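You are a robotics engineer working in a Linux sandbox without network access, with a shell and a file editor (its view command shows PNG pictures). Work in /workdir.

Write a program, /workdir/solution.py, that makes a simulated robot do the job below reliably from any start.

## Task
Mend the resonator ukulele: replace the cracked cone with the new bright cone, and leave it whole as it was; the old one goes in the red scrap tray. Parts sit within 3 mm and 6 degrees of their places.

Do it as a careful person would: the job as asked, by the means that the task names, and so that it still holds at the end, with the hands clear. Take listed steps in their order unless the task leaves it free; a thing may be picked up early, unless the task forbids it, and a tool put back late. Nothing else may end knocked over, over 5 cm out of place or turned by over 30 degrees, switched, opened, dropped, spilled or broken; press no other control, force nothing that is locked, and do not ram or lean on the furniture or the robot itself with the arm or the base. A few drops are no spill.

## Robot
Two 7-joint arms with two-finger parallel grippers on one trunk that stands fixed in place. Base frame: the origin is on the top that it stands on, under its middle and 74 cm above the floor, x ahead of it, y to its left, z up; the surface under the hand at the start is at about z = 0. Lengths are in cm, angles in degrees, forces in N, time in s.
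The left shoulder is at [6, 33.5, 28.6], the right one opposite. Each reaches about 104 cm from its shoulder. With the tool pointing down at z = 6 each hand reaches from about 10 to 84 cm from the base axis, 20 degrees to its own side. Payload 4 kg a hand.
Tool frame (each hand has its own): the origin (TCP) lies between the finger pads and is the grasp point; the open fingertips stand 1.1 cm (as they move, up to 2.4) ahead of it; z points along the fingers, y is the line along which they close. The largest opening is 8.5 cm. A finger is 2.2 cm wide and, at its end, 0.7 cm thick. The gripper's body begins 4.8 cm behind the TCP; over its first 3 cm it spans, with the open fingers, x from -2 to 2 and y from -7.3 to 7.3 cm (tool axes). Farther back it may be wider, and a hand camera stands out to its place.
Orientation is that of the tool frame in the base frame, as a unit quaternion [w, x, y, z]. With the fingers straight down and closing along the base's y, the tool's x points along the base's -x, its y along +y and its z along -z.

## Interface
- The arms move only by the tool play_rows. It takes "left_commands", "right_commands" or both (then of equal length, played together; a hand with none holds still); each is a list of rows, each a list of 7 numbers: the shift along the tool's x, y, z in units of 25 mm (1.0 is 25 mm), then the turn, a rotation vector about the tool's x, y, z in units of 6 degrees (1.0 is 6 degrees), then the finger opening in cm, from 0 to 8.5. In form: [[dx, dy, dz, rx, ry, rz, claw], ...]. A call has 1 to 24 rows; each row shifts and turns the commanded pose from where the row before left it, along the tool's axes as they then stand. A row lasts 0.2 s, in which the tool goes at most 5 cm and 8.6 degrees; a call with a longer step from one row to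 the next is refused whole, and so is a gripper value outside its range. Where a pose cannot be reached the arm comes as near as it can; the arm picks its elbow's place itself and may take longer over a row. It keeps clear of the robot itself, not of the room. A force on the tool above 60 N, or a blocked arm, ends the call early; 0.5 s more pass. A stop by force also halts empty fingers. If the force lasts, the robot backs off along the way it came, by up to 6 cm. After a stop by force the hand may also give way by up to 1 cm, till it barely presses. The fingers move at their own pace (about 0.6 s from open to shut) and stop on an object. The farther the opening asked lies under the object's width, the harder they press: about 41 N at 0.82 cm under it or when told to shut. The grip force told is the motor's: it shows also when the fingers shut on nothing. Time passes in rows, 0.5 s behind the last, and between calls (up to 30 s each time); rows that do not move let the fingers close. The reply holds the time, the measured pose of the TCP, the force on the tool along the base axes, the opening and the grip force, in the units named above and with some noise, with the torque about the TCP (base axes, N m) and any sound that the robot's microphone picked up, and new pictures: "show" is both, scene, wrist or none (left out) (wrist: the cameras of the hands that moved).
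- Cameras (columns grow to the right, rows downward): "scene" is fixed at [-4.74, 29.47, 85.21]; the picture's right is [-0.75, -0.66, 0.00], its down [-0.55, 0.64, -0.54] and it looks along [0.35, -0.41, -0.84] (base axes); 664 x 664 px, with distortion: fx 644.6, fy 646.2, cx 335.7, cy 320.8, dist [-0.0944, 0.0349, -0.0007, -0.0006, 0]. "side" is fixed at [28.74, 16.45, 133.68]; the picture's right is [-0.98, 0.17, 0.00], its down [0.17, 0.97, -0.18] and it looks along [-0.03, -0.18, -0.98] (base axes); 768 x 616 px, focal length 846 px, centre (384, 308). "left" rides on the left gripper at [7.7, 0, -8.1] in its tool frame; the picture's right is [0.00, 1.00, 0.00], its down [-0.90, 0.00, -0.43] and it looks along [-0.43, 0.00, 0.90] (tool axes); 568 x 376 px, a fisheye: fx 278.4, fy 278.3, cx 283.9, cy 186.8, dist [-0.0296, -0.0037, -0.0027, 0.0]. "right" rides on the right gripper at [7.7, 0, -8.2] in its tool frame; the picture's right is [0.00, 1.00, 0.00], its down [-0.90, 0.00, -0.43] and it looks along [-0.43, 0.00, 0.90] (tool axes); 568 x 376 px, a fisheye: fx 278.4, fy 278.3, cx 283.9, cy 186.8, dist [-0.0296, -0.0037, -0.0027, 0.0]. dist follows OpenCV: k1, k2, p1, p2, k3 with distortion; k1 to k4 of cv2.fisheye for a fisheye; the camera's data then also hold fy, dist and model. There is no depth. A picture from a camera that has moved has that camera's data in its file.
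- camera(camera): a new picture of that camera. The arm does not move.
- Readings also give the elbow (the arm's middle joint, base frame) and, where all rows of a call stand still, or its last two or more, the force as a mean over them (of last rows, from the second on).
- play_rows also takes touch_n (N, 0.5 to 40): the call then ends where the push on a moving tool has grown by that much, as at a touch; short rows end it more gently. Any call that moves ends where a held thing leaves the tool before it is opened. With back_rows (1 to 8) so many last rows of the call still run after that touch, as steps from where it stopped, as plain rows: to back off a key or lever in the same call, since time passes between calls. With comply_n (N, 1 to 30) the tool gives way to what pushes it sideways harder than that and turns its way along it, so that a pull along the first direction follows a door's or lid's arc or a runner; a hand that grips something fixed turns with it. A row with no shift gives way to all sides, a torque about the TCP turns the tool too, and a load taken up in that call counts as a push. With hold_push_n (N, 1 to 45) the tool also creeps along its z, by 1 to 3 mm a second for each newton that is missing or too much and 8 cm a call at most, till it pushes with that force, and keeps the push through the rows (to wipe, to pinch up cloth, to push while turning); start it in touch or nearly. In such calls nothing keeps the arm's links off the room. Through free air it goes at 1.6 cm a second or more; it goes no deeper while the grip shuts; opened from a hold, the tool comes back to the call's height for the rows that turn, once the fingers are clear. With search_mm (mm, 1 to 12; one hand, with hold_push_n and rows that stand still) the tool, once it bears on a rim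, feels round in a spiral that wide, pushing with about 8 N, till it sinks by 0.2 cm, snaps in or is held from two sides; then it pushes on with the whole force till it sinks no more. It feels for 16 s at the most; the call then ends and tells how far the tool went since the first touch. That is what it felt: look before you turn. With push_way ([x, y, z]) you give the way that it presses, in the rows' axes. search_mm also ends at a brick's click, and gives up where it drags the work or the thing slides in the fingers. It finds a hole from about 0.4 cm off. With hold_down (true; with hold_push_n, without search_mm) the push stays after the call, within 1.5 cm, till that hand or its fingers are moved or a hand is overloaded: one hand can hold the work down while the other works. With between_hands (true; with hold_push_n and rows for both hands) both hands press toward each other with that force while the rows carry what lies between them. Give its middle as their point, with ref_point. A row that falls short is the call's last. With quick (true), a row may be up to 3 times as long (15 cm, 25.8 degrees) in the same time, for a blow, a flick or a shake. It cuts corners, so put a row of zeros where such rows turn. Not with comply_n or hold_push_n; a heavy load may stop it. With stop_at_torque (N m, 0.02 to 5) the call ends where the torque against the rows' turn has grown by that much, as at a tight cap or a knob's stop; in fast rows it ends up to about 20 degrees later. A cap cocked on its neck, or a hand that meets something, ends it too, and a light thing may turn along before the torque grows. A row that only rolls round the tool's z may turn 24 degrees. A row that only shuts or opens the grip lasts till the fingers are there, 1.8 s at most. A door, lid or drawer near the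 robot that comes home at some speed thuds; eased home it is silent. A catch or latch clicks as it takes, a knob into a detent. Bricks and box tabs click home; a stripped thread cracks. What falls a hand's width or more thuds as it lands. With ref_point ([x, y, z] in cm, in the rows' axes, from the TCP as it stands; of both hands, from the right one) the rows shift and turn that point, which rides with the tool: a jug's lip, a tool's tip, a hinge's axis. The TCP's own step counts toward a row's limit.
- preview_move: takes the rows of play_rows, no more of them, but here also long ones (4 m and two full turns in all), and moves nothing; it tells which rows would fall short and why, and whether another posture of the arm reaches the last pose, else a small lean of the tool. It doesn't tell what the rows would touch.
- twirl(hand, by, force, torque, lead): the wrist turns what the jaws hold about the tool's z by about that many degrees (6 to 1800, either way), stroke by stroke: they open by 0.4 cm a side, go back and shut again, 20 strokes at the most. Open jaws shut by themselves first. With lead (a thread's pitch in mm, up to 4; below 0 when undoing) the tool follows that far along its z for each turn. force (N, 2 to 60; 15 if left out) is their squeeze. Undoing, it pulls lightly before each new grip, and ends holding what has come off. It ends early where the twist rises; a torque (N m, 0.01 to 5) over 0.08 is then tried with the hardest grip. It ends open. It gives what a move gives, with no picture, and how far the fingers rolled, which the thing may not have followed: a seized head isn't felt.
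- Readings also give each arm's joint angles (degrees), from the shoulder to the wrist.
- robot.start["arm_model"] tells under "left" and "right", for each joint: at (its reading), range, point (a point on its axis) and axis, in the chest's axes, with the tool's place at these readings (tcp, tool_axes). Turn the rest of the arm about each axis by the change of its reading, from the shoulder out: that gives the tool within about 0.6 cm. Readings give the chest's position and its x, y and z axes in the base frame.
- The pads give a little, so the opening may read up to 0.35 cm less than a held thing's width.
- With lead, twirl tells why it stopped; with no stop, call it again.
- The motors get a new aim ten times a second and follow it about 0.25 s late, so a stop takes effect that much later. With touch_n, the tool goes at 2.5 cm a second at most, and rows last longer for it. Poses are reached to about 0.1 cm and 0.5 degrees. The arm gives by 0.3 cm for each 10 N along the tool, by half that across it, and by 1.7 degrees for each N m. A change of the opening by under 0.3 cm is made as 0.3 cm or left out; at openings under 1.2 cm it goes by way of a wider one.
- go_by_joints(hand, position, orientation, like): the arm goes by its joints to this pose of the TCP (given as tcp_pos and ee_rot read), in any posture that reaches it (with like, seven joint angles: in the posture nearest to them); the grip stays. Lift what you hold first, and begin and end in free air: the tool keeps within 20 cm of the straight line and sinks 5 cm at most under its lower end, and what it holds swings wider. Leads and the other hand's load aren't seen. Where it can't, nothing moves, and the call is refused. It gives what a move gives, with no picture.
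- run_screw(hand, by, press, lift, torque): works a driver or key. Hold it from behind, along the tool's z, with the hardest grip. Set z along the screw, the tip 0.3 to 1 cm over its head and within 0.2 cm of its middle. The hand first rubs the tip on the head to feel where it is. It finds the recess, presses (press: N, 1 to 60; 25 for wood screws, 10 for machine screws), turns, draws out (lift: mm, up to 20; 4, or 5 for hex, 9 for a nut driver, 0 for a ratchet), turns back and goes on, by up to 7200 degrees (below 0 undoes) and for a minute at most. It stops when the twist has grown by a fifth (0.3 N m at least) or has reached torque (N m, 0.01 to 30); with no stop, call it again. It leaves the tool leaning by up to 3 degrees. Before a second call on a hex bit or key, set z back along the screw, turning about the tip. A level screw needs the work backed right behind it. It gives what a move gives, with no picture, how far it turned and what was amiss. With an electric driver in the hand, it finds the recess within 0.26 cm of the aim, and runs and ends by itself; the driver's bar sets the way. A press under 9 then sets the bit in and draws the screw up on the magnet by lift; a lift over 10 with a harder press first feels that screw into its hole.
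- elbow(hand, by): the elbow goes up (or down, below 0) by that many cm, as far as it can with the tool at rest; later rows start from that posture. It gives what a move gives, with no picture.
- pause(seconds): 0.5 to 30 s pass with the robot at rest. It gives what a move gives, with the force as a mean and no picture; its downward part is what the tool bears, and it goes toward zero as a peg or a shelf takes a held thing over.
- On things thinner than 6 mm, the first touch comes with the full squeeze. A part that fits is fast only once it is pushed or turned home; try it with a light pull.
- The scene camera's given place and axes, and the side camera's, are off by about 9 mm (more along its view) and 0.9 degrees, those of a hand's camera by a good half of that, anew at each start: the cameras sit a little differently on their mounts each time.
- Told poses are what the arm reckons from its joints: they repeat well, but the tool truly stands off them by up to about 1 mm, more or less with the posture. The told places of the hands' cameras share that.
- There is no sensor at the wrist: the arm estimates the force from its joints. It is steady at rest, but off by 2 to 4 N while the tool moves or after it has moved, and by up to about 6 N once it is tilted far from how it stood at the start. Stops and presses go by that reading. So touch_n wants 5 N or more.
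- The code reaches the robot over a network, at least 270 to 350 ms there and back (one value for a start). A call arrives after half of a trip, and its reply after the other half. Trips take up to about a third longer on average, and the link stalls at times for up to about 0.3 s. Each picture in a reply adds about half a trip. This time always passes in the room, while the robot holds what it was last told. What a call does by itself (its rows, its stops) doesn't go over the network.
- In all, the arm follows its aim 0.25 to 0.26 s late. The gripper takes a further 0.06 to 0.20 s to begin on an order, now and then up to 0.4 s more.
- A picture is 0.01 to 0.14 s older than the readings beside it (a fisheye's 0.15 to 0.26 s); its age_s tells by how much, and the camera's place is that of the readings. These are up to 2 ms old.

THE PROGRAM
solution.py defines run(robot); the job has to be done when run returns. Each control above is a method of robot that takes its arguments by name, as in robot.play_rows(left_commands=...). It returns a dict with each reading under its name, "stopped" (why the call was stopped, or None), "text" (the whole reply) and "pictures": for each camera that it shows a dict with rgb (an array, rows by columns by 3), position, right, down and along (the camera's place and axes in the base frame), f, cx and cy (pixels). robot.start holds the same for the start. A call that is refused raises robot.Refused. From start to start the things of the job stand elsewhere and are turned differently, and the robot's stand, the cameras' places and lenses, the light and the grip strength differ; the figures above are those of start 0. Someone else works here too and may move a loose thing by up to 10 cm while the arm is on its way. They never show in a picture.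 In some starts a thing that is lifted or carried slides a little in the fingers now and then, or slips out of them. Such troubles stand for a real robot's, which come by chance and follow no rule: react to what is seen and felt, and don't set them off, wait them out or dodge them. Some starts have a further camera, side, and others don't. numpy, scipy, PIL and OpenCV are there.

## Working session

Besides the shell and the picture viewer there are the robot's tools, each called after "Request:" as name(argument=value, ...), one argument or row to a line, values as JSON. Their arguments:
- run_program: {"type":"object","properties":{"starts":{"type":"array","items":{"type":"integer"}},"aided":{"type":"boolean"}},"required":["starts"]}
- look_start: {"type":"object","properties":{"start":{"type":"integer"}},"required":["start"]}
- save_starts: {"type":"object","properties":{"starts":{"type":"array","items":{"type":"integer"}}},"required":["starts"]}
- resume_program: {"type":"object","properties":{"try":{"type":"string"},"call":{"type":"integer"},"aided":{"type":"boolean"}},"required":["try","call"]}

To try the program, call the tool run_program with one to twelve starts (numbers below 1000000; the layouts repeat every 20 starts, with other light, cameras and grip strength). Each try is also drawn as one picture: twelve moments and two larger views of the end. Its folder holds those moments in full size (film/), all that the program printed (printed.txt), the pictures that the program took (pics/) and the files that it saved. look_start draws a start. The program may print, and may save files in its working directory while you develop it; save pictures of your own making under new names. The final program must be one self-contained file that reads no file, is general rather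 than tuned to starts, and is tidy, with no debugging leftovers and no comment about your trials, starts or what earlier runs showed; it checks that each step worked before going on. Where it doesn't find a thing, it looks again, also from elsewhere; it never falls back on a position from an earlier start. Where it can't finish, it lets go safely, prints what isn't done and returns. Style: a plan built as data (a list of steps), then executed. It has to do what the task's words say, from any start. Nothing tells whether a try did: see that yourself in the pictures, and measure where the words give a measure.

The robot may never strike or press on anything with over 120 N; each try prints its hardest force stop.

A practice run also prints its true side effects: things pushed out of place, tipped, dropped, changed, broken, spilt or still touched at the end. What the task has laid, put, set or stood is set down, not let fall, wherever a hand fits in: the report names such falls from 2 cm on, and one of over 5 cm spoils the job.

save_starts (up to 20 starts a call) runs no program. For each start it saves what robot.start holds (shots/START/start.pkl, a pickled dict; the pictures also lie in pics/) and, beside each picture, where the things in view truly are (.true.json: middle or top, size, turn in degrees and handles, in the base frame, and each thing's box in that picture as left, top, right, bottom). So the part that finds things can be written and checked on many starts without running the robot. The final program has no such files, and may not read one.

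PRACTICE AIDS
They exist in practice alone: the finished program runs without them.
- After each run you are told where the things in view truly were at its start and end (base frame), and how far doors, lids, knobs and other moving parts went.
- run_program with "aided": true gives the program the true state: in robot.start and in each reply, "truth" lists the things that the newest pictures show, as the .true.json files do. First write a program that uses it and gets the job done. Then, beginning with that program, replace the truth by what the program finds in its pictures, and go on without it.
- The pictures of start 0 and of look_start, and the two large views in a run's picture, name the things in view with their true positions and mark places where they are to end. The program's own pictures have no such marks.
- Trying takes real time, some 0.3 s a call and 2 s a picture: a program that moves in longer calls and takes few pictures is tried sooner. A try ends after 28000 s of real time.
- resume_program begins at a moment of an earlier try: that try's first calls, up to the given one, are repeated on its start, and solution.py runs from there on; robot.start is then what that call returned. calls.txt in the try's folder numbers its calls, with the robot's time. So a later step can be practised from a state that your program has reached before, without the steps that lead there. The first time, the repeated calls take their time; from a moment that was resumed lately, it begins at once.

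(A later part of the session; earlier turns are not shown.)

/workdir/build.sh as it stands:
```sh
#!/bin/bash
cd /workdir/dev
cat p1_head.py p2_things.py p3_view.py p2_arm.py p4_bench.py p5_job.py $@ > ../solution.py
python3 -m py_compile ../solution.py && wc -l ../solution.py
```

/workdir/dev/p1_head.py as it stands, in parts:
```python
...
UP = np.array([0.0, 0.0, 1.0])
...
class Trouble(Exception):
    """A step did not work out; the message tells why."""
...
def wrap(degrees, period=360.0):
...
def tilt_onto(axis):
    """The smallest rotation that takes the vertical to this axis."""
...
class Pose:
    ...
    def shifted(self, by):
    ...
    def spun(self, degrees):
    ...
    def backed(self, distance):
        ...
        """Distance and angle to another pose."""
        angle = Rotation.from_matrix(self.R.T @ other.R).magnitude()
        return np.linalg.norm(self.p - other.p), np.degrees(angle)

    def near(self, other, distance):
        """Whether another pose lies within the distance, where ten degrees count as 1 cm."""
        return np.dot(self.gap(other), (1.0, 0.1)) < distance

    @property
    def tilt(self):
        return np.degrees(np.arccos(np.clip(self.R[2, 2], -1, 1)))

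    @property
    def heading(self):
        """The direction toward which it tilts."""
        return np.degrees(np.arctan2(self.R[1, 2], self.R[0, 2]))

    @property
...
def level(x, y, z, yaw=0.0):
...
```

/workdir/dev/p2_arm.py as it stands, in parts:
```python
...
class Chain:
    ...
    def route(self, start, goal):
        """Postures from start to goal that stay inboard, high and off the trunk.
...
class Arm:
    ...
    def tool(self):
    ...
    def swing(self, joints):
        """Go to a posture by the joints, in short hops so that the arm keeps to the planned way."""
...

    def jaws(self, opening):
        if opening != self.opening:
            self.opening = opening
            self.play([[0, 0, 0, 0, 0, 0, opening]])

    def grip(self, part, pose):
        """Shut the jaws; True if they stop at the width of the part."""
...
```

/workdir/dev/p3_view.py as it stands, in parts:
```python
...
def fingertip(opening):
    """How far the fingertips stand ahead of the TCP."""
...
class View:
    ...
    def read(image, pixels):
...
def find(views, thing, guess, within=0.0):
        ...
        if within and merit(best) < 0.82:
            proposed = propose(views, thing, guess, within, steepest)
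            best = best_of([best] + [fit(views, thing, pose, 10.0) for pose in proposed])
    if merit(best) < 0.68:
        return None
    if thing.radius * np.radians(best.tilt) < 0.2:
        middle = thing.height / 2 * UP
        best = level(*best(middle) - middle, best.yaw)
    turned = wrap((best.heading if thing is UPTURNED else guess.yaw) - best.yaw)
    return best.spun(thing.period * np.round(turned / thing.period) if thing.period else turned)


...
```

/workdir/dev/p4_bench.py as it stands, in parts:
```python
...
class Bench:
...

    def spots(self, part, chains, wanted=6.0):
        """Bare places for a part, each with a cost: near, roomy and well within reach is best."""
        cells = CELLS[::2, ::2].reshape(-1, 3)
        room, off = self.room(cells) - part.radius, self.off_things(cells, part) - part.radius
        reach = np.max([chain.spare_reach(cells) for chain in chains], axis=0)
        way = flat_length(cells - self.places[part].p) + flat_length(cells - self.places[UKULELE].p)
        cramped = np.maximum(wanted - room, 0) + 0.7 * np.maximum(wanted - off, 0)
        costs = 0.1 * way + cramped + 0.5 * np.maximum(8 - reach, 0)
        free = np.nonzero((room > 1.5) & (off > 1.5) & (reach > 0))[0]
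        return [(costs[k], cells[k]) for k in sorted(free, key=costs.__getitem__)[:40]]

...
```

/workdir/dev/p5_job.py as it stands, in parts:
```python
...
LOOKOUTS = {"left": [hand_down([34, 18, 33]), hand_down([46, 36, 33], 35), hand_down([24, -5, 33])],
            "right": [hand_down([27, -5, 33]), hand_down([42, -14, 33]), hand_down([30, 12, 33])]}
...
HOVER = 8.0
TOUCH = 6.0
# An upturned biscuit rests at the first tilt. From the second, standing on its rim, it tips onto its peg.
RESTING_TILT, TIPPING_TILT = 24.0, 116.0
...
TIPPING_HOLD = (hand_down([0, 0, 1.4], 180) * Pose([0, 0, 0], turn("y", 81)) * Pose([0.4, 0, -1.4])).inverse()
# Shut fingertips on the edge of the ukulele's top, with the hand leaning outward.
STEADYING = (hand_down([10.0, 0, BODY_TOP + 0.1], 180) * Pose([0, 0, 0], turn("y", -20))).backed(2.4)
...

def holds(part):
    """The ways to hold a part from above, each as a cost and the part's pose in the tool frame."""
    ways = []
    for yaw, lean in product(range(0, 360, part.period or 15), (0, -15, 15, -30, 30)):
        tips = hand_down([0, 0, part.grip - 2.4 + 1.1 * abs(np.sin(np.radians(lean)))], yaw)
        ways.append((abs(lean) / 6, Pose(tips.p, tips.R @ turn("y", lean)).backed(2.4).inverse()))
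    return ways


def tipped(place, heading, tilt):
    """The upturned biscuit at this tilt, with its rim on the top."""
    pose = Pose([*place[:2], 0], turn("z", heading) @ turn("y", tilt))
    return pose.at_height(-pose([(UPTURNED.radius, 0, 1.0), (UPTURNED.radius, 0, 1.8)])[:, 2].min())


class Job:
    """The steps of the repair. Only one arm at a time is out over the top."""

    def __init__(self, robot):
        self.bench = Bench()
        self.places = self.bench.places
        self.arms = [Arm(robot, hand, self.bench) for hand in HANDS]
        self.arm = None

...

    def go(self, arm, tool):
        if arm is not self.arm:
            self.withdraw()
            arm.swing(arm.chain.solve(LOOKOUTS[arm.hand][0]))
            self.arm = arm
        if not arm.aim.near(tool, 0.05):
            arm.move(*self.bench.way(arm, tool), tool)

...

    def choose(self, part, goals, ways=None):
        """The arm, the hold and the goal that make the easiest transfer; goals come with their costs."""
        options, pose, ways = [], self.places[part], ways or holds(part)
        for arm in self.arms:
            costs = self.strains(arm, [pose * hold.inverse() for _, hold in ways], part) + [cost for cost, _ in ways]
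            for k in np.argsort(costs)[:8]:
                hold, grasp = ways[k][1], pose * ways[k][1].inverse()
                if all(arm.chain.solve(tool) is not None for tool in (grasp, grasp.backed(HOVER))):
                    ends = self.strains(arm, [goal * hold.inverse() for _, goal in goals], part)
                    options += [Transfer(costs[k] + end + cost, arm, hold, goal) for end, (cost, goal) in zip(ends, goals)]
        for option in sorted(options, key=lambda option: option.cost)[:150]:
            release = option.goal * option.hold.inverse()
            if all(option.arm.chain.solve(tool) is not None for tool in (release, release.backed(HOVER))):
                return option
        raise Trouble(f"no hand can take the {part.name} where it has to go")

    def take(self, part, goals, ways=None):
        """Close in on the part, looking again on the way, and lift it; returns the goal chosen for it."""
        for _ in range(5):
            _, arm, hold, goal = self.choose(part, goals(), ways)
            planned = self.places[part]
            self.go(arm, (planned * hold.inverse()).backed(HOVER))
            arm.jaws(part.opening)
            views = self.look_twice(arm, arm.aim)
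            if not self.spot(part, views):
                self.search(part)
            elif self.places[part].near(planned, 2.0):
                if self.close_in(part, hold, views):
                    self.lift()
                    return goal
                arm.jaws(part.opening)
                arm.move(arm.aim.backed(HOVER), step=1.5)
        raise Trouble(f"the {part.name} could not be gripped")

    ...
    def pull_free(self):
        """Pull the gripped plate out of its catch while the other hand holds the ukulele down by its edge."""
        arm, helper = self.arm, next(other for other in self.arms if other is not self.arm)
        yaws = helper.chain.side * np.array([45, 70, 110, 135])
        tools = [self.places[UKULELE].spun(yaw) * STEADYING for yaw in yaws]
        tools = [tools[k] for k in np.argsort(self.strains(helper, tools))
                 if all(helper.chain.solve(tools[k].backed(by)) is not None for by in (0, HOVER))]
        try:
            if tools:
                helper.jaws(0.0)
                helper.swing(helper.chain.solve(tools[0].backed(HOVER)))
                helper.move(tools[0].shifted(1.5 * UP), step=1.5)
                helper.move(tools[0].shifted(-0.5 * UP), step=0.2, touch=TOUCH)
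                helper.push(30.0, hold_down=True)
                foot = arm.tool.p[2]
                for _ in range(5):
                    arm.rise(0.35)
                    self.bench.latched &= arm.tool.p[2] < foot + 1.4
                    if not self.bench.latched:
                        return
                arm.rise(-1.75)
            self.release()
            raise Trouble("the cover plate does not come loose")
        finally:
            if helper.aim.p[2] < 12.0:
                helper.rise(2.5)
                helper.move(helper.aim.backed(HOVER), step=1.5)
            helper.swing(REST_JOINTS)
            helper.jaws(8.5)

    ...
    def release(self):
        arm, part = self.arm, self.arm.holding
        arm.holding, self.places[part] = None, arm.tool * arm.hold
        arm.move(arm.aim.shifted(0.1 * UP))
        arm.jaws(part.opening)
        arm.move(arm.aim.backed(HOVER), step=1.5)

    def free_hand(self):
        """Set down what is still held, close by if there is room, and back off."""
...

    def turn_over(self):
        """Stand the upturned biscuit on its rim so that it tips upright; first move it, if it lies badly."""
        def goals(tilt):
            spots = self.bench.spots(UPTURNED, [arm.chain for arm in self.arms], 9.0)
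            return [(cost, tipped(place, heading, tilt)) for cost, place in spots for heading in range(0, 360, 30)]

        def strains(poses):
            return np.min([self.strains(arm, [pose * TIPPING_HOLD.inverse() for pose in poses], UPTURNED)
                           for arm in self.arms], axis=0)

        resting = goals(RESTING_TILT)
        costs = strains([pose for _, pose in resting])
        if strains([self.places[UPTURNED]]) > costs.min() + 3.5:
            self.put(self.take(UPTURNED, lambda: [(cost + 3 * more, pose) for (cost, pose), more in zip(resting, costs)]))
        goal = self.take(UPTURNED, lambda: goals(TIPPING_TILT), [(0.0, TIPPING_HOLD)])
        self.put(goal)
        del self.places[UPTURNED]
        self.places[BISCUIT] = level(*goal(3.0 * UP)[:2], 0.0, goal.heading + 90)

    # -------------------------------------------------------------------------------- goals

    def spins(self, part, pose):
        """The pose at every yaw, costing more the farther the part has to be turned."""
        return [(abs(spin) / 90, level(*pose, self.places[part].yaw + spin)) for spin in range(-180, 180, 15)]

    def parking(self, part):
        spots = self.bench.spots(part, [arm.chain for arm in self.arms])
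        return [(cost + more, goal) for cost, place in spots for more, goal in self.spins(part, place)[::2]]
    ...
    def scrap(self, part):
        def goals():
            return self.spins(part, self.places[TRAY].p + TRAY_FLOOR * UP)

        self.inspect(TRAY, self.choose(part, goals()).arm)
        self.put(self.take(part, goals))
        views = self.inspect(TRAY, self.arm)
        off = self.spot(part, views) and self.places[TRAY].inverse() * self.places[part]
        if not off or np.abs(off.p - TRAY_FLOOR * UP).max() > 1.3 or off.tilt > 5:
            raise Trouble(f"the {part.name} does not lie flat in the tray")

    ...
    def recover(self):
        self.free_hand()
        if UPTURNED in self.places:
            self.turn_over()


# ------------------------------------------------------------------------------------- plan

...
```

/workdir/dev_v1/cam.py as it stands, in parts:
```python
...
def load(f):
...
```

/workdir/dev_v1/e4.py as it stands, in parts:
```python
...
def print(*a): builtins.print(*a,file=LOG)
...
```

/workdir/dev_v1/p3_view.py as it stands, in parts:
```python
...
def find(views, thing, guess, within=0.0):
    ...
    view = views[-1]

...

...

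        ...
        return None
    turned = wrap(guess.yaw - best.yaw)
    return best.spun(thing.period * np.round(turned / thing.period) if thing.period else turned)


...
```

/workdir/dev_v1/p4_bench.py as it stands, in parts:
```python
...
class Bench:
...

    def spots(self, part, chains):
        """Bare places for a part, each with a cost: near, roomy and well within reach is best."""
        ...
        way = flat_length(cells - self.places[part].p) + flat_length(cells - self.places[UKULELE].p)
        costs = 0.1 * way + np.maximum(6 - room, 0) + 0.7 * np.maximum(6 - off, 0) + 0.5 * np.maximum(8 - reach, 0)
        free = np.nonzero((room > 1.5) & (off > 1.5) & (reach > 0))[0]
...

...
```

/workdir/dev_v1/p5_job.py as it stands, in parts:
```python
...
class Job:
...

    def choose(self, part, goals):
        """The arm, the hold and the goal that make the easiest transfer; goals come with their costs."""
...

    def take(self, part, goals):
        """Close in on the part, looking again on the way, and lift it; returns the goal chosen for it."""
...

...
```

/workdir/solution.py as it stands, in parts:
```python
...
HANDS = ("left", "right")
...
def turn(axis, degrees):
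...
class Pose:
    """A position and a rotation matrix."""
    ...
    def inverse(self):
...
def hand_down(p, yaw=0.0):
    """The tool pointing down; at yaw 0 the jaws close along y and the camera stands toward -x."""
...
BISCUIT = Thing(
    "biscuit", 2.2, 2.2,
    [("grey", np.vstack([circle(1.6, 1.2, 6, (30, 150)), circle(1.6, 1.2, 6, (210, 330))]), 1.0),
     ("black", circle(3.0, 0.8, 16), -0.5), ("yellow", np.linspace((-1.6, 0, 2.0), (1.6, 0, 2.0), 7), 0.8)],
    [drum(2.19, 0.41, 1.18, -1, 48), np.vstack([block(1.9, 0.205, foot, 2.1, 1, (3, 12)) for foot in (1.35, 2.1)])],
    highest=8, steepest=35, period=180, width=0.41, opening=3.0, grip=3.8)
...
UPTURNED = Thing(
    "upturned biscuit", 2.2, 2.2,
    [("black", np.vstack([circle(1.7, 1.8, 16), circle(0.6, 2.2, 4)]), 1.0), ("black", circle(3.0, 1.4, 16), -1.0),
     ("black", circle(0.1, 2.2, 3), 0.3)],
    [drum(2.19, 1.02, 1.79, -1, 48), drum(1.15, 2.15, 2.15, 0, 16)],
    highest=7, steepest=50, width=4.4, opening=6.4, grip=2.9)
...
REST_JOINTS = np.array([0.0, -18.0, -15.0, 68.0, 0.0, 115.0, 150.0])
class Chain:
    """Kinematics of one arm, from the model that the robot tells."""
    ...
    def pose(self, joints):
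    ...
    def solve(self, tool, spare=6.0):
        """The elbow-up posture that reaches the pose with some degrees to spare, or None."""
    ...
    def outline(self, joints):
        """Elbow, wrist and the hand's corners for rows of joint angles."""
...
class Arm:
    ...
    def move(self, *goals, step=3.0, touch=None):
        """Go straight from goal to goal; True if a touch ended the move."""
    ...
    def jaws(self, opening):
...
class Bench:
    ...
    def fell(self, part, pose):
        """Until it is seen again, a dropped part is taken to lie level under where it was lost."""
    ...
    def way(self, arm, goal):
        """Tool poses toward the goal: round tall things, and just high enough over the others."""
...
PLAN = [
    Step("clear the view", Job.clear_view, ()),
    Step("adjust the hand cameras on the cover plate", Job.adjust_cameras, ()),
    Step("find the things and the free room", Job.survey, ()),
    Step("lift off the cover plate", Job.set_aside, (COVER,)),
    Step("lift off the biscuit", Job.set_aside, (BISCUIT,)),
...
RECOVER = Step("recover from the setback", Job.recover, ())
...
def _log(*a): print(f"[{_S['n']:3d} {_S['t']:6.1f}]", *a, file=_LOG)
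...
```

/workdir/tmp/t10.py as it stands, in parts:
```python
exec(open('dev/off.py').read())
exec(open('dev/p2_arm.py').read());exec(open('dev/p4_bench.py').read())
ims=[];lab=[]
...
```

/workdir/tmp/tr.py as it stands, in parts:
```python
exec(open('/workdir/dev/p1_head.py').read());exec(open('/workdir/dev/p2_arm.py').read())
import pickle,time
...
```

Request:
run_program(
  starts=[48],
  aided=true,
)

```text
start 48: the program ran to its end; ended at 410 s after 222 calls; force stops 0; side effects: none; picture: runs/017_start48/film.png
truly, at the start (base frame, cm): bright cone middle [27.3, 16.5, 1.6], turned -90.0 degrees; bridge biscuit middle [39.8, -4.5, 7.2], turned -90.0 degrees; cover plate middle [39.8, -4.5, 7.4], turned -90.0 degrees; cracked cone middle [39.8, -4.5, 5.0], turned -90.0 degrees; red scrap tray top [31.3, -28.0, 0.4], turned 90.0 degrees; red scrap tray middle [31.3, -28.0, 1.0], turned -90.0 degrees; ukulele leaflet middle [62.0, -4.0, 13.3], turned -89.0 degrees; resonator ukulele middle [39.8, 14.5, 3.5], turned -90.0 degrees
truly, at the end (base frame, cm): bright cone middle [39.8, -4.5, 5.0], turned -90.0 degrees; bridge biscuit middle [39.8, -4.4, 7.2], turned -90.0 degrees; cover plate middle [39.8, -4.4, 7.4], turned -90.0 degrees; cracked cone middle [31.3, -28.3, 2.0], turned -90.0 degrees; red scrap tray top [31.3, -28.0, 0.4], turned 90.0 degrees
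```

```bash
cd /workdir; grep -E "heard|rise|push|PULL|!!|seated" runs/017_start48/log.txt | cut -c1-170
```

```text
[ 52  108.8]    text play_rows ['heard: pop'] [39.74 -4.42 11.14]
[148  276.4]   seated bright cone True [ 0.04 -0.01  0.  ] tilt 0.0 yaw 0.3
[152  282.2]   seated bright cone True [ 0.04 -0.02 -0.01] tilt 0.0 yaw 0.2
[176  324.2]   seated biscuit True [ 0.05  0.03 -0.1 ] tilt 0.0 yaw 0.2
[180  330.1]   seated biscuit True [ 0.05  0.01 -0.09] tilt 0.0 yaw 0.5
[208  381.4]   seated cover plate True [ 0.02 -0.05  0.12] tilt 0.0 yaw 0.0
[213  392.1]    text play_rows ['heard: snap'] [39.78 -4.42 11.64]
[213  392.1]   push 22.0 [ 0.06  0.01 -0.12] [-3.4, 7.1, 21.5]
[214  393.7]   rise left 2.5 [39.7  -4.42 13.  ] [0.9, 2.5, 0.8] True
[220  402.1]   seated cover plate True [ 0.05 -0.02 -0.01] tilt 0.0 yaw 0.0
```

```bash
cd /workdir; cp runs/017_start48/state.pkl runs/012_start48/; python3 dev/mkresume.py 012_start48 52 'arm.opening=0.0; arm.holding=COVER; arm.held_width=arm.width; arm.hold=hand_down([0,0,4.5]).inverse()
arm.move(arm.aim.at_height(9.95),step=.4); arm.aim=arm.tool
job.lift(); job.free_hand(); job.spot(COVER,[arm.look()]); job.spot(UKULELE,job.look_twice(*job.over(UKULELE,[arm])))' 0:0
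```

```text
1526 ../solution.py
```

Request:
resume_program(
  try="012_start48",
  call=52,
  aided=true,
)

```text
start 48: the program ran to its end; ended at 198 s after 41 calls; force stops 0; side effects: none; picture: runs/018_start48/film.png
truly, at the start (base frame, cm): bright cone middle [27.3, 16.5, 1.6], turned -90.0 degrees; bridge biscuit middle [39.8, -4.5, 7.2], turned -90.0 degrees; cover plate middle [39.8, -4.5, 7.4], turned -90.0 degrees; cracked cone middle [39.8, -4.5, 5.0], turned -90.0 degrees; red scrap tray top [31.3, -28.0, 0.4], turned 90.0 degrees; red scrap tray middle [31.3, -28.0, 1.0], turned -90.0 degrees; ukulele leaflet middle [62.0, -4.0, 13.3], turned -89.0 degrees; resonator ukulele middle [39.8, 14.5, 3.5], turned -90.0 degrees
truly, at the end (base frame, cm): bright cone middle [27.3, 16.5, 1.6], turned -90.0 degrees; bridge biscuit middle [39.7, -4.4, 7.2], turned -90.0 degrees; cover plate middle [58.1, 32.0, 2.0], turned -60.0 degrees; cracked cone middle [39.7, -4.4, 5.0], turned -90.0 degrees; red scrap tray top [31.3, -28.0, 0.4], turned 90.0 degrees; resonator ukulele middle [39.7, 14.6, 3.5], turned -90.0 degrees; ukulele leaflet middle [62.0, -4.0, 13.3], turned -89.0 degrees; red scrap tray middle [31.3, -28.0, 1.0], turned -90.0 degrees
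```

```bash
cd /workdir; cut -c1-190 runs/018_start48/log.txt
```

```text
[  3  113.9] PULL_FREE
[ 11  138.2]   push 30.0 [ 0.06 -0.03 -0.06] [-8.5, -2.3, 30.0]
[ 12  139.9]   rise left 0.35 [39.68 -4.42 10.13] [3.4, -0.6, -14.7] True
[ 13  141.5]    text play_rows ['heard: pop'] [39.7  -4.44 11.05]
[ 13  141.5]   rise left 0.35 [39.7  -4.44 11.05] [0.8, 1.3, 0.0] False
[ 14  143.2]   rise right 2.5 [ 43.39 -14.6    9.31] [-2.7, 1.5, -2.8] False
[ 22  163.2]   grip 0 [0.01 0.01 4.72] tilt 0.9 w 1.79 err [-0.11  0.06 -0.02] true tilt 0 yaw 0
[ 22  163.2] FREE_HAND
[ 22  163.2] PUT
[ 25  173.3]   grip 1 [-0.09 -0.04  4.67] tilt 0.9 w 1.76 err [-0.1  -0.   -0.05] true tilt 1 yaw 30
[ 28  176.2]   grip 2 [-0.04 -0.04  4.65] tilt 1.0 w 1.76 err [-0.02 -0.01  0.  ] true tilt 0 yaw 30
[ 30  180.3]   release [58.01 31.95  0.04] tilt 0.4 yaw 29.6 err [-0.08 -0.04 -0.01] true tilt 0 yaw 30
[ 35  186.1]   find cover plate [3] [57.98 31.99 -0.  ] tilt 0.0 yaw 30.3 [0.98 0.6  0.99 0.94 0.99 1.  ] err [-0.12 -0.01 -0.05] true tilt 0 yaw 30 0.1s
[ 40  197.6]   find ukulele [4, 5] [39.64 -4.28  0.  ] tilt 0.0 yaw -0.0 [0.99 0.98 0.54 0.92 0.98] err [-0.06  0.12  0.  ] true tilt 0 yaw 0 0.2s
```

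```bash
cd /workdir; sed -n '/SET_ASIDE biscuit/,/SCRAP/p' runs/017_start48/log.txt | cut -c1-170; sed -n 72,90p runs/017_start48/calls.txt
```

```text
[ 65  130.6] SET_ASIDE biscuit
[ 65  130.6] TAKE biscuit
[ 65  130.6]   choose left cost 3.9 yaw -0 lean 0 -> [ 22. -10.   0.] tilt 0.0 yaw -0.1 0.2s
[ 71  143.6]   find biscuit [20, 21] [39.71 -4.38  6.08] tilt 0.0 yaw 0.2 [0.79 0.86 1.   1.   1.  ] err [-0.09  0.02 -0.02] true tilt 0 yaw 0 0.2s
[ 73  147.3]   find biscuit [22] [39.76 -4.39  6.  ] tilt 0.0 yaw -0.3 [0.92 0.98 1.   0.97 1.  ] err [-0.04  0.01 -0.1 ] true tilt 0 yaw 0 0.1s
[ 73  147.3]   find biscuit [20, 21, 22] [39.71 -4.39  6.09] tilt 0.0 yaw 0.0 [0.85 0.9  1.   0.99 1.  ] err [-0.09  0.01 -0.01] true tilt 0 yaw 0 0.1s
[ 77  154.1]   grip 22 [0.01 0.03 3.83] tilt 0.1 w 0.39 err [-0.14  0.02 -0.03] true tilt 1 yaw 0
[ 77  154.1] PUT
[ 78  158.6]   grip 22 [0.01 0.03 3.83] tilt 0.1 w 0.39 err [-0.07  0.04  0.02] true tilt 0 yaw 0
[ 80  161.1]   grip 22 [0.01 0.03 3.83] tilt 0.1 w 0.39 err [-0.12  0.06  0.08] true tilt 0 yaw 0
[ 82  164.5]   release [21.96 -9.98  0.02] tilt 0.4 yaw -0.4 err [-0.04  0.12  0.02] true tilt 0 yaw 0
[ 86  168.8]   find biscuit [23] [21.95 -9.99  0.1 ] tilt 0.0 yaw 0.7 [0.91 0.93 1.   1.   1.  ] err [-0.15  0.11  0.1 ] true tilt 0 yaw 0 0.1s
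[ 86  168.8] PRINT done: lift off the biscuit
[ 86  168.8] SCRAP cracked cone
72 147.3 s play_rows
73 147.7 s camera
74 149.2 s play_rows
75 151.2 s play_rows
76 152.6 s play_rows
77 154.1 s play_rows
78 158.6 s play_rows
79 159.6 s play_rows
80 161.1 s play_rows
81 162.1 s play_rows
82 164.5 s play_rows
83 165.5 s play_rows
84 166.8 s play_rows
85 168.8 s play_rows
86 169.2 s camera
87 173.1 s play_rows
88 173.4 s camera
89 175.9 s play_rows
90 176.2 s camera
```

```bash
cd /workdir; cat > tmp/droptest.sh <<'E'
#!/bin/bash
# droptest.sh X Y Z LEAN
python3 dev/mkresume.py 017_start48 78 "arm.opening=0.0; arm.holding=BISCUIT; arm.held_width=arm.width; arm.hold=hand_down([0,0,3.83]).inverse(); job.bench.latched=False
t=hand_down([$1,$2,$3],$5); t=Pose(t.p,t.R@turn('y',$4)); arm.move(*job.bench.way(arm,t),t)
try: arm.jaws(3.0); arm.holding=None; job.bench.fell(BISCUIT, arm.tool*arm.hold)
except Trouble as e: _log('slip',e)
robot.pause(seconds=2)
PLAN.insert(0,RECOVER)" 4:5
sed -i 's/^PLAN\[:\] = PLAN\[4:5\]/PLAN[:] = PLAN[4:5]/' solution.py
E
chmod +x tmp/droptest.sh; tmp/droptest.sh 22 -8 12 50 0
```

```text
1529 ../solution.py
```

Request:
resume_program(
  try="017_start48",
  call=78,
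  aided=true,
)

```text
start 48: the program ran to its end; ended at 253 s after 40 calls; force stops 0; side effects: none; picture: runs/019_start48/film.png
truly, at the start (base frame, cm): bright cone middle [27.3, 16.5, 1.6], turned -90.0 degrees; bridge biscuit middle [39.8, -4.5, 7.2], turned -90.0 degrees; cover plate middle [39.8, -4.5, 7.4], turned -90.0 degrees; cracked cone middle [39.8, -4.5, 5.0], turned -90.0 degrees; red scrap tray top [31.3, -28.0, 0.4], turned 90.0 degrees; red scrap tray middle [31.3, -28.0, 1.0], turned -90.0 degrees; ukulele leaflet middle [62.0, -4.0, 13.3], turned -89.0 degrees; resonator ukulele middle [39.8, 14.5, 3.5], turned -90.0 degrees
truly, at the end (base frame, cm): bright cone middle [27.3, 16.5, 1.6], turned -90.0 degrees; bridge biscuit middle [19.7, -2.7, 1.1], turned 149.0 degrees; cover plate middle [58.0, 32.0, 2.0], turned -60.0 degrees; cracked cone middle [39.8, -4.4, 5.0], turned -90.0 degrees; red scrap tray top [31.3, -28.0, 0.4], turned 90.0 degrees
setback (lift off the biscuit): the biscuit has turned over
setback (recover from the setback): no hand can take the upturned biscuit where it has to go
setback (recover from the setback): no hand can take the upturned biscuit where it has to go
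setback (recover from the setback): no hand can take the upturned biscuit where it has to go
setback (recover from the setback): no hand can take the upturned biscuit where it has to go
setback (recover from the setback): no hand can take the upturned biscuit where it has to go
```

```bash
cd /workdir; cut -c1-190 runs/019_start48/log.txt | head -50
```

```text
[  2  164.5]    text play_rows ['heard: thud'] [22.05 -8.   11.97]
[  2  164.5] FREE_HAND
[  3  168.8] PRINT done: recover from the setback
[  3  168.8] SET_ASIDE biscuit
[  3  168.8] TAKE biscuit
[  3  168.8]   choose left cost 3.4 yaw 0 lean 0 -> [20. -8.  0.] tilt 0.0 yaw 0.4 0.2s
[  8  177.5]   find biscuit [0, 1] None   1.7s
[  8  177.5]   find upturned biscuit* [0, 1] [10.37 -7.94 -0.02] tilt 0.0 yaw -0.0 [0.69 0.5  0.97 0.99 1.  ] err [-0.03  0.06 -0.02] true tilt 180 yaw -1 0.3s
[  8  177.5]   !! take the biscuit has turned over
[  8  177.5]   !! set_aside the biscuit has turned over
[  8  177.5] PRINT setback (lift off the biscuit): the biscuit has turned over
[  8  177.5] FREE_HAND
[  9  181.5] TURN_OVER
[  9  181.5] TAKE upturned biscuit
[  9  181.5]   choose left cost 37.6 yaw -15 lean 0 -> [20.   -2.   -0.02] tilt 24.0 yaw -120.0 0.2s
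[ 15  196.5]   find upturned biscuit* [2, 3] [10.37 -7.89 -0.07] tilt 0.0 yaw 0.0 [0.72 0.47 0.95 1.   0.98] err [-0.03  0.11 -0.07] true tilt 180 yaw -1 0.4s
[ 17  200.6]   find upturned biscuit* [4] [10.35 -7.91 -0.07] tilt 0.0 yaw 0.0 [0.62 0.66 1.   1.   1.  ] err [-0.05  0.09 -0.07] true tilt 180 yaw -1 0.1s
[ 17  200.6]   find upturned biscuit* [2, 3, 4] [10.39 -7.91 -0.11] tilt 0.0 yaw -0.0 [0.7  0.58 0.97 1.   0.98] err [-0.01  0.09 -0.11] true tilt 180 yaw -1 0.1s
[ 21  207.8]   grip 4 [ 0.02 -0.02  2.9 ] tilt 0.3 w 4.37 err [-0.04  0.08 -0.12] true tilt 178 yaw -1
[ 21  207.8] PUT
[ 24  220.4]   grip 4 [ 0.02 -0.02  2.9 ] tilt 0.3 w 4.37 err [-0.09  0.11 -0.13] true tilt 156 yaw -121
[ 26  223.1]   grip 4 [ 0.02 -0.02  2.9 ] tilt 0.3 w 4.37 err [-0.09  0.14 -0.12] true tilt 156 yaw -121
[ 28  225.8]   release [20.   -2.04  0.68] tilt 24.1 yaw -120.0 err [-0.02  0.07 -0.12] true tilt 156 yaw -121
[ 31  230.4] TAKE upturned biscuit
[ 31  230.4]   !! choose no hand can take the upturned biscuit where it has to go
[ 31  230.4]   !! take no hand can take the upturned biscuit where it has to go
[ 31  230.4]   !! turn_over no hand can take the upturned biscuit where it has to go
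[ 31  230.4] PRINT setback (recover from the setback): no hand can take the upturned biscuit where it has to go
[ 31  230.4] FREE_HAND
[ 32  232.1] TURN_OVER
[ 32  232.1] TAKE upturned biscuit
[ 32  232.1]   !! choose no hand can take the upturned biscuit where it has to go
[ 32  232.1]   !! take no hand can take the upturned biscuit where it has to go
[ 32  232.1]   !! turn_over no hand can take the upturned biscuit where it has to go
[ 32  232.1] PRINT setback (recover from the setback): no hand can take the upturned biscuit where it has to go
[ 32  232.1] FREE_HAND
[ 32  232.1] TURN_OVER
[ 32  232.1] TAKE upturned biscuit
[ 32  232.1]   !! choose no hand can take the upturned biscuit where it has to go
[ 32  232.1]   !! take no hand can take the upturned biscuit where it has to go
[ 32  232.1]   !! turn_over no hand can take the upturned biscuit where it has to go
[ 32  232.1] PRINT setback (recover from the setback): no hand can take the upturned biscuit where it has to go
[ 32  232.1] FREE_HAND
[ 32  232.1] TURN_OVER
[ 32  232.1] TAKE upturned biscuit
[ 32  232.1]   !! choose no hand can take the upturned biscuit where it has to go
[ 32  232.1]   !! take no hand can take the upturned biscuit where it has to go
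[ 32  232.1]   !! turn_over no hand can take the upturned biscuit where it has to go
[ 32  232.1] PRINT setback (recover from the setback): no hand can take the upturned biscuit where it has to go
[ 32  232.1] FREE_HAND
```

View /workdir/runs/019_start48/film.png

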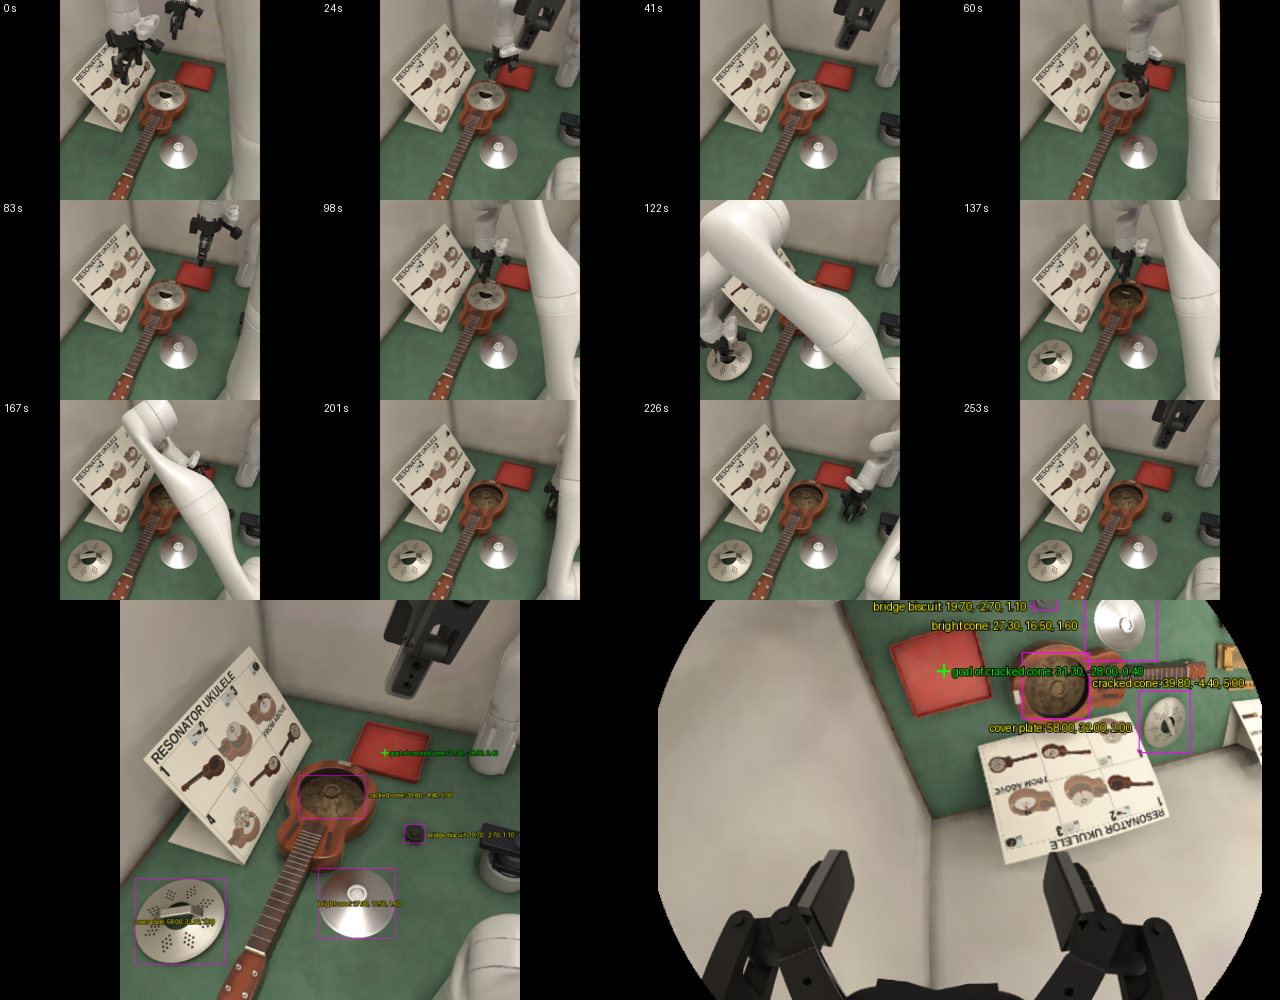

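```bash
cd /workdir; ./build.sh >/dev/null; cat > tmp/meet.py <<'E'
import sys,pickle,numpy as np
sys.path.insert(0,'/workdir')
from solution import *
np.set_printoptions(precision=0,suppress=True,linewidth=200)
S=pickle.load(open('runs/017_start48/state.pkl','rb'))['start']
ch={h:Chain(S,h) for h in HANDS}
print(ch['left'].range.T, ch['left'].pose(REST_JOINTS).p)
for P in ([36,2,42],[40,2,42]):
  for h in HANDS:
    c=ch[h]
    for yaw in (-90,0,90,180):
        base=Pose(P,turn('x',-90*c.side))   # frame whose z points to this arm's side
        out=[]
        for lean in (0,-30,30):
            t=base*hand_down([0,0,1.5],yaw)*Pose([0,0,0],turn('y',lean))
            q=c.solve(t); out.append(None if q is None else q)
        print(P,h,yaw,'cam',(base*hand_down([0,0,0],yaw)).R[:,0],out[0],None if out[0] is None else c.outline(out[0])[0,0],[o is not None for o in out])
E
python3 tmp/meet.py
```

```text
[[-175. -126. -175.    2. -175. -117. -175.]
 [ 175.  126.  175.  145.  175.  117.  175.]] [24. 26. 58.]
[36, 2, 42] left -90 cam [-0.  0. -1.] [ -5.  18.  -2. 129. -87.  91. -32.] [19. 35. 69.] [True, False, True]
[36, 2, 42] left 0 cam [-1. -0. -0.] [  -5.   18.   -2.  129.  -87.   91. -122.] [19. 35. 69.] [True, False, True]
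[36, 2, 42] left 90 cam [-0. -0.  1.] [ -5.  18.  -2. 129. -87.  91. 148.] [19. 35. 69.] [True, True, False]
[36, 2, 42] left 180 cam [ 1. -0.  0.] [ -4.  18.  -2. 129. -87.  91.  57.] [19. 35. 69.] [True, True, False]
[36, 2, 42] right -90 cam [-0.  0.  1.] [  3.  18.  -2. 129. -94.  87. 148.] [ 19. -33.  68.] [True, True, False]
[36, 2, 42] right 0 cam [-1.  0. -0.] [   3.   18.   -2.  129.  -94.   87. -122.] [ 19. -33.  69.] [True, False, True]
[36, 2, 42] right 90 cam [-0. -0. -1.] [  3.  18.  -2. 129. -94.  87. -32.] [ 19. -33.  69.] [True, False, True]
[36, 2, 42] right 180 cam [ 1.  0. -0.] [  3.  18.  -2. 129. -94.  87.  58.] [ 19. -33.  68.] [True, True, False]
[40, 2, 42] left -90 cam [-0.  0. -1.] [ -4.  22.  -2. 122. -88.  91. -36.] [22. 35. 68.] [True, False, True]
[40, 2, 42] left 0 cam [-1. -0. -0.] [  -4.   22.   -2.  123.  -88.   91. -125.] [22. 35. 68.] [True, False, True]
[40, 2, 42] left 90 cam [-0. -0.  1.] [ -4.  22.  -2. 123. -88.  91. 144.] [22. 35. 68.] [True, True, False]
[40, 2, 42] left 180 cam [ 1. -0.  0.] [ -4.  22.  -2. 122. -88.  91.  54.] [22. 35. 68.] [True, True, False]
[40, 2, 42] right -90 cam [-0.  0.  1.] [  2.  22.  -2. 122. -93.  87. 145.] [ 22. -33.  68.] [True, True, False]
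[40, 2, 42] right 0 cam [-1.  0. -0.] [   2.   22.   -2.  122.  -93.   87. -125.] [ 22. -33.  68.] [True, False, True]
[40, 2, 42] right 90 cam [-0. -0. -1.] [  2.  22.  -2. 122. -93.  87. -35.] [ 22. -33.  68.] [True, False, True]
[40, 2, 42] right 180 cam [ 1.  0. -0.] [  2.  22.  -2. 122. -93.  87.  55.] [ 22. -33.  68.] [True, True, False]
```

```bash
cd /workdir; cp -r dev dev_v2; python3 - <<'E'
def sub(f,a,b):
    s=open(f).read(); assert s.count(a)==1,(f,a,s.count(a)); open(f,'w').write(s.replace(a,b))
def between(f,a,b,new):
    s=open(f).read(); i=s.index(a); j=s.index(b,i); open(f,'w').write(s[:i]+new+s[j:])
J='dev/p5_job.py'
between(J,'# An upturned biscuit rests','# Shut fingertips','''# Where an upturned biscuit changes hands, and the pose of the hand that takes it, in its own frame.
MEETING = (38.0, 5.0, 42.0)
CROSSED = level(0, 0, UPTURNED.height - fingertip(UPTURNED.width), 90)
''')
between(J,'def tipped(','class Job','')
between(J,'    def turn_over(self):','    # -------------------------------------------------------------------------------- goals','''    def turn_over(self):
        """Pass the upturned biscuit to the other hand, which takes its rim from the far side with crossed jaws."""
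        self.take(UPTURNED, lambda: [(0.0, self.places[UPTURNED])])
        giver, taker = self.arm, self.idle_arm()
        hold = Pose(giver.hold.p, tilt_onto(-giver.hold.R[:, 2]) @ turn("y", 180))
        poses = [Pose(MEETING, turn("x", -90 * giver.chain.side)).spun(angle) for angle in (90, 180, 270, 0)]
        pose = next(pose for pose in poses if giver.chain.solve(pose * hold.inverse()) is not None)
        tools = {giver: pose * hold.inverse(), taker: pose * CROSSED}
        self.go(giver, LOOKOUTS[giver.hand][0])
        taker.jaws(UPTURNED.opening)
        taker.swing_to(tools[taker].backed(5.0))
        try:
            giver.swing_to(tools[giver])
            taker.move(tools[taker], step=0.8)
            if not taker.grip(UPTURNED, pose * Pose(BISCUIT.height * UP, turn("x", 180))):
                raise Trouble("the biscuit did not change hands")
            self.arm, giver.holding, taker.holding = taker, None, BISCUIT
            self.places[BISCUIT] = self.places.pop(UPTURNED)
        finally:
            empty = self.idle_arm()
            empty.jaws(UPTURNED.opening)
            empty.move(tools[empty].backed(5.0), step=1.5)
            empty.swing(REST_JOINTS)
            self.arm.swing_to(LOOKOUTS[self.arm.hand][0])

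''')
sub(J,'''            self.turn_over()

''','''            self.turn_over()
            self.free_hand()

''')
sub(J,'''    def go(self, arm, tool):''','''    def idle_arm(self):
        return next(arm for arm in self.arms if arm is not self.arm)

    def go(self, arm, tool):''')
sub(J,'arm.swing(arm.chain.solve(LOOKOUTS[arm.hand][0]))','arm.swing_to(LOOKOUTS[arm.hand][0])')
sub(J,'helper.swing(helper.chain.solve(tools[0].backed(HOVER)))','helper.swing_to(tools[0].backed(HOVER))')
sub(J,'next(other for other in self.arms if other is not self.arm)','self.idle_arm()')
sub(J,'def choose(self, part, goals, ways=None):','def choose(self, part, goals):')
sub(J,'ways or holds(part)','holds(part)')
sub(J,'def take(self, part, goals, ways=None):','def take(self, part, goals):')
sub(J,'self.choose(part, goals(), ways)','self.choose(part, goals())')
sub(J,'''        arm.move(arm.aim.shifted(0.1 * UP))
        arm.jaws(part.opening)''','''        arm.move(arm.aim.shifted(0.1 * UP))
        arm.jaws(max(part.opening, arm.held_width + 2.0))''')
sub('dev/p2_arm.py','''    def jaws(self, opening):''','''    def swing_to(self, tool):
        joints = self.chain.solve(tool)
        if joints is None:
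            raise Trouble(f"the {self.hand} hand cannot reach {np.round(tool.p)}")
        self.swing(joints)

    def jaws(self, opening):''')
sub('dev/p3_view.py','wrap((best.heading if thing is UPTURNED else guess.yaw) - best.yaw)','wrap(guess.yaw - best.yaw)')
between('dev/p1_head.py','    @property\n    def heading','    @property\n    def yaw','')
sub('dev/p4_bench.py','def spots(self, part, chains, wanted=6.0):','def spots(self, part, chains):')
sub('dev/p4_bench.py','np.maximum(wanted - room, 0) + 0.7 * np.maximum(wanted - off, 0)','np.maximum(6 - room, 0) + 0.7 * np.maximum(6 - off, 0)')
E
./build.sh; cat > tmp/meet2.py <<'E'
import sys,pickle,numpy as np,glob
sys.path.insert(0,'/workdir')
from solution import *
np.set_printoptions(precision=0,suppress=True,linewidth=200)
for f in ['shots/0/start.pkl','shots/6/start.pkl']:
  S=pickle.load(open(f,'rb'))
  ch={h:Chain(S,h) for h in HANDS}
  for g,t in (('left','right'),('right','left')):
    G,T=ch[g],ch[t]
    for cost,h0 in holds(UPTURNED)[:5]:
        hold = Pose(h0.p, tilt_onto(-h0.R[:, 2]) @ turn("y", 180))
        poses = [Pose(MEETING, turn("x", -90 * G.side)).spun(a) for a in (90, 180, 270, 0)]
        k=next(k for k,p in enumerate(poses) if G.solve(p*hold.inverse()) is not None); pose=poses[k]
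        qg=G.solve(pose*hold.inverse()); qt=T.solve((pose*CROSSED).backed(5)); qt0=T.solve(pose*CROSSED); qgb=G.solve((pose*hold.inverse()).backed(5),0)
        n=[len(G.route(G.solve(LOOKOUTS[g][0]),qg)),len(T.route(REST_JOINTS,qt)),len(G.route(qgb,REST_JOINTS)),len(T.route(qt0,T.solve(LOOKOUTS[t][0])))]
        def ys(C,a,b):
            w=C.route(a,b);o=C.outline(np.vstack([np.linspace(x,y,20) for x,y in zip(w,w[1:])]));return np.array([o[...,1].min(),o[...,1].max(),o[...,2].min(),o[...,0].max()])
        print(g,round(180-h0.tilt),k,qg,qt,n,ys(G,G.solve(LOOKOUTS[g][0]),qg),ys(T,REST_JOINTS,qt),ys(G,qgb,REST_JOINTS))
E
python3 tmp/meet2.py
```

```text
1426 ../solution.py
left 0 0 [-12.  21.  -2. 125. -81.  95. 146.] [   3.   20.   -0.  126.  -93.   88. -124.] [4, 2, 2, 4] [-0. 39. 31. 45.] [-34.   3.  35.  40.] [ 9. 44. 42. 45.]
left 15 0 [-10.  10.  -2. 118. -73.  87. 129.] [   3.   20.   -0.  126.  -93.   88. -124.] [4, 2, 2, 4] [-1. 38. 31. 45.] [-34.   3.  35.  40.] [10. 43. 43. 45.]
left 15 0 [-11.  34.  -2. 130. -85. 106. 163.] [   3.   20.   -0.  126.  -93.   88. -124.] [4, 2, 2, 4] [ 3. 38. 31. 45.] [-34.   3.  35.  40.] [ 9. 43. 32. 45.]
left 30 0 [ -5.   4.  -1. 108. -61.  82. 111.] [   3.   20.   -0.  126.  -93.   88. -124.] [2, 2, 2, 4] [ 6. 35. 30. 45.] [-34.   3.  35.  40.] [10. 39. 45. 45.]
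left 30 2 [ -5.   4.  -1. 108. -61.  82. -69.] [  3.  20.  -0. 126. -93.  88.  56.] [2, 2, 2, 4] [ 5. 35. 30. 45.] [-34.   3.  35.  48.] [10. 39. 41. 45.]
right 0 0 [  5.  20.  -2. 126. -96.  85. -34.] [ -16.   21.   -2.  124.  -78.   97. -124.] [4, 2, 2, 4] [-32.   8.  31.  45.] [ 7. 41. 35. 41.] [-34.  -0.  32.  45.]
right 15 0 [   7.   34.   -3.  130. -102.  100.  -16.] [ -16.   21.   -2.  124.  -78.   97. -124.] [4, 2, 2, 4] [-32.   7.  30.  45.] [ 7. 41. 35. 41.] [-34.  -0.  28.  45.]
right 15 0 [  7.  10.  -2. 118. -83.  74. -54.] [ -16.   21.   -2.  124.  -78.   97. -124.] [4, 2, 2, 4] [-33.  10.  30.  45.] [ 7. 41. 35. 41.] [-34.  -1.  36.  45.]
right 30 1 [  8.  37.  -3.  93. -75. 104.  42.] [-16.  21.  -2. 124. -78.  97. -34.] [4, 2, 2, 4] [-33.   4.  31.  55.] [ 7. 41. 32. 45.] [-34.  -0.  35.  57.]
right 30 0 [ 13.   5.  -1. 107. -65.  67. -77.] [ -16.   21.   -2.  124.  -78.   97. -124.] [2, 2, 2, 4] [-33.   6.  30.  45.] [ 7. 41. 35. 41.] [-34.  -0.  41.  45.]
left 0 0 [-12.  21.  -2. 125. -81.  95. 146.] [   3.   20.   -0.  126.  -93.   88. -124.] [4, 2, 2, 4] [-0. 39. 31. 45.] [-34.   3.  35.  40.] [ 9. 44. 42. 45.]
left 15 0 [-10.  10.  -2. 118. -73.  87. 129.] [   3.   20.   -0.  126.  -93.   88. -124.] [4, 2, 2, 4] [ 1. 38. 31. 45.] [-34.   3.  35.  40.] [10. 43. 43. 45.]
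left 15 0 [-11.  34.  -2. 130. -86. 106. 163.] [   3.   20.   -0.  126.  -93.   88. -124.] [4, 2, 2, 4] [ 4. 38. 31. 45.] [-34.   3.  35.  40.] [ 9. 43. 32. 45.]
left 30 0 [ -5.   4.  -1. 108. -61.  82. 111.] [   3.   20.   -0.  126.  -93.   88. -124.] [2, 2, 2, 4] [ 6. 35. 30. 45.] [-34.   3.  35.  40.] [10. 39. 45. 45.]
left 30 2 [ -5.   4.  -1. 108. -61.  82. -69.] [  3.  20.  -0. 126. -93.  88.  56.] [2, 2, 2, 4] [ 5. 35. 30. 45.] [-34.   3.  35.  48.] [10. 39. 41. 45.]
right 0 0 [  5.  20.  -2. 126. -96.  85. -34.] [ -16.   21.   -2.  124.  -78.   97. -124.] [4, 2, 2, 4] [-33.  12.  31.  45.] [ 7. 41. 35. 41.] [-34.  -0.  32.  45.]
right 15 0 [   7.   34.   -3.  130. -102.  100.  -16.] [ -16.   21.   -2.  124.  -78.   97. -124.] [4, 2, 2, 4] [-33.   6.  30.  45.] [ 7. 41. 35. 41.] [-34.  -0.  28.  45.]
right 15 0 [  7.  10.  -2. 118. -83.  74. -54.] [ -16.   21.   -2.  124.  -78.   97. -124.] [4, 2, 2, 4] [-33.   9.  31.  47.] [ 7. 41. 35. 41.] [-34.  -1.  36.  45.]
right 30 1 [  8.  37.  -3.  93. -75. 104.  42.] [-16.  21.  -2. 124. -78.  97. -34.] [4, 2, 2, 4] [-32.   4.  31.  55.] [ 7. 41. 32. 45.] [-34.  -0.  35.  57.]
right 30 0 [ 13.   5.  -1. 107. -65.  67. -77.] [ -16.   21.   -2.  124.  -78.   97. -124.] [2, 2, 2, 4] [-33.   6.  30.  45.] [ 7. 41. 35. 41.] [-34.  -0.  41.  45.]
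```

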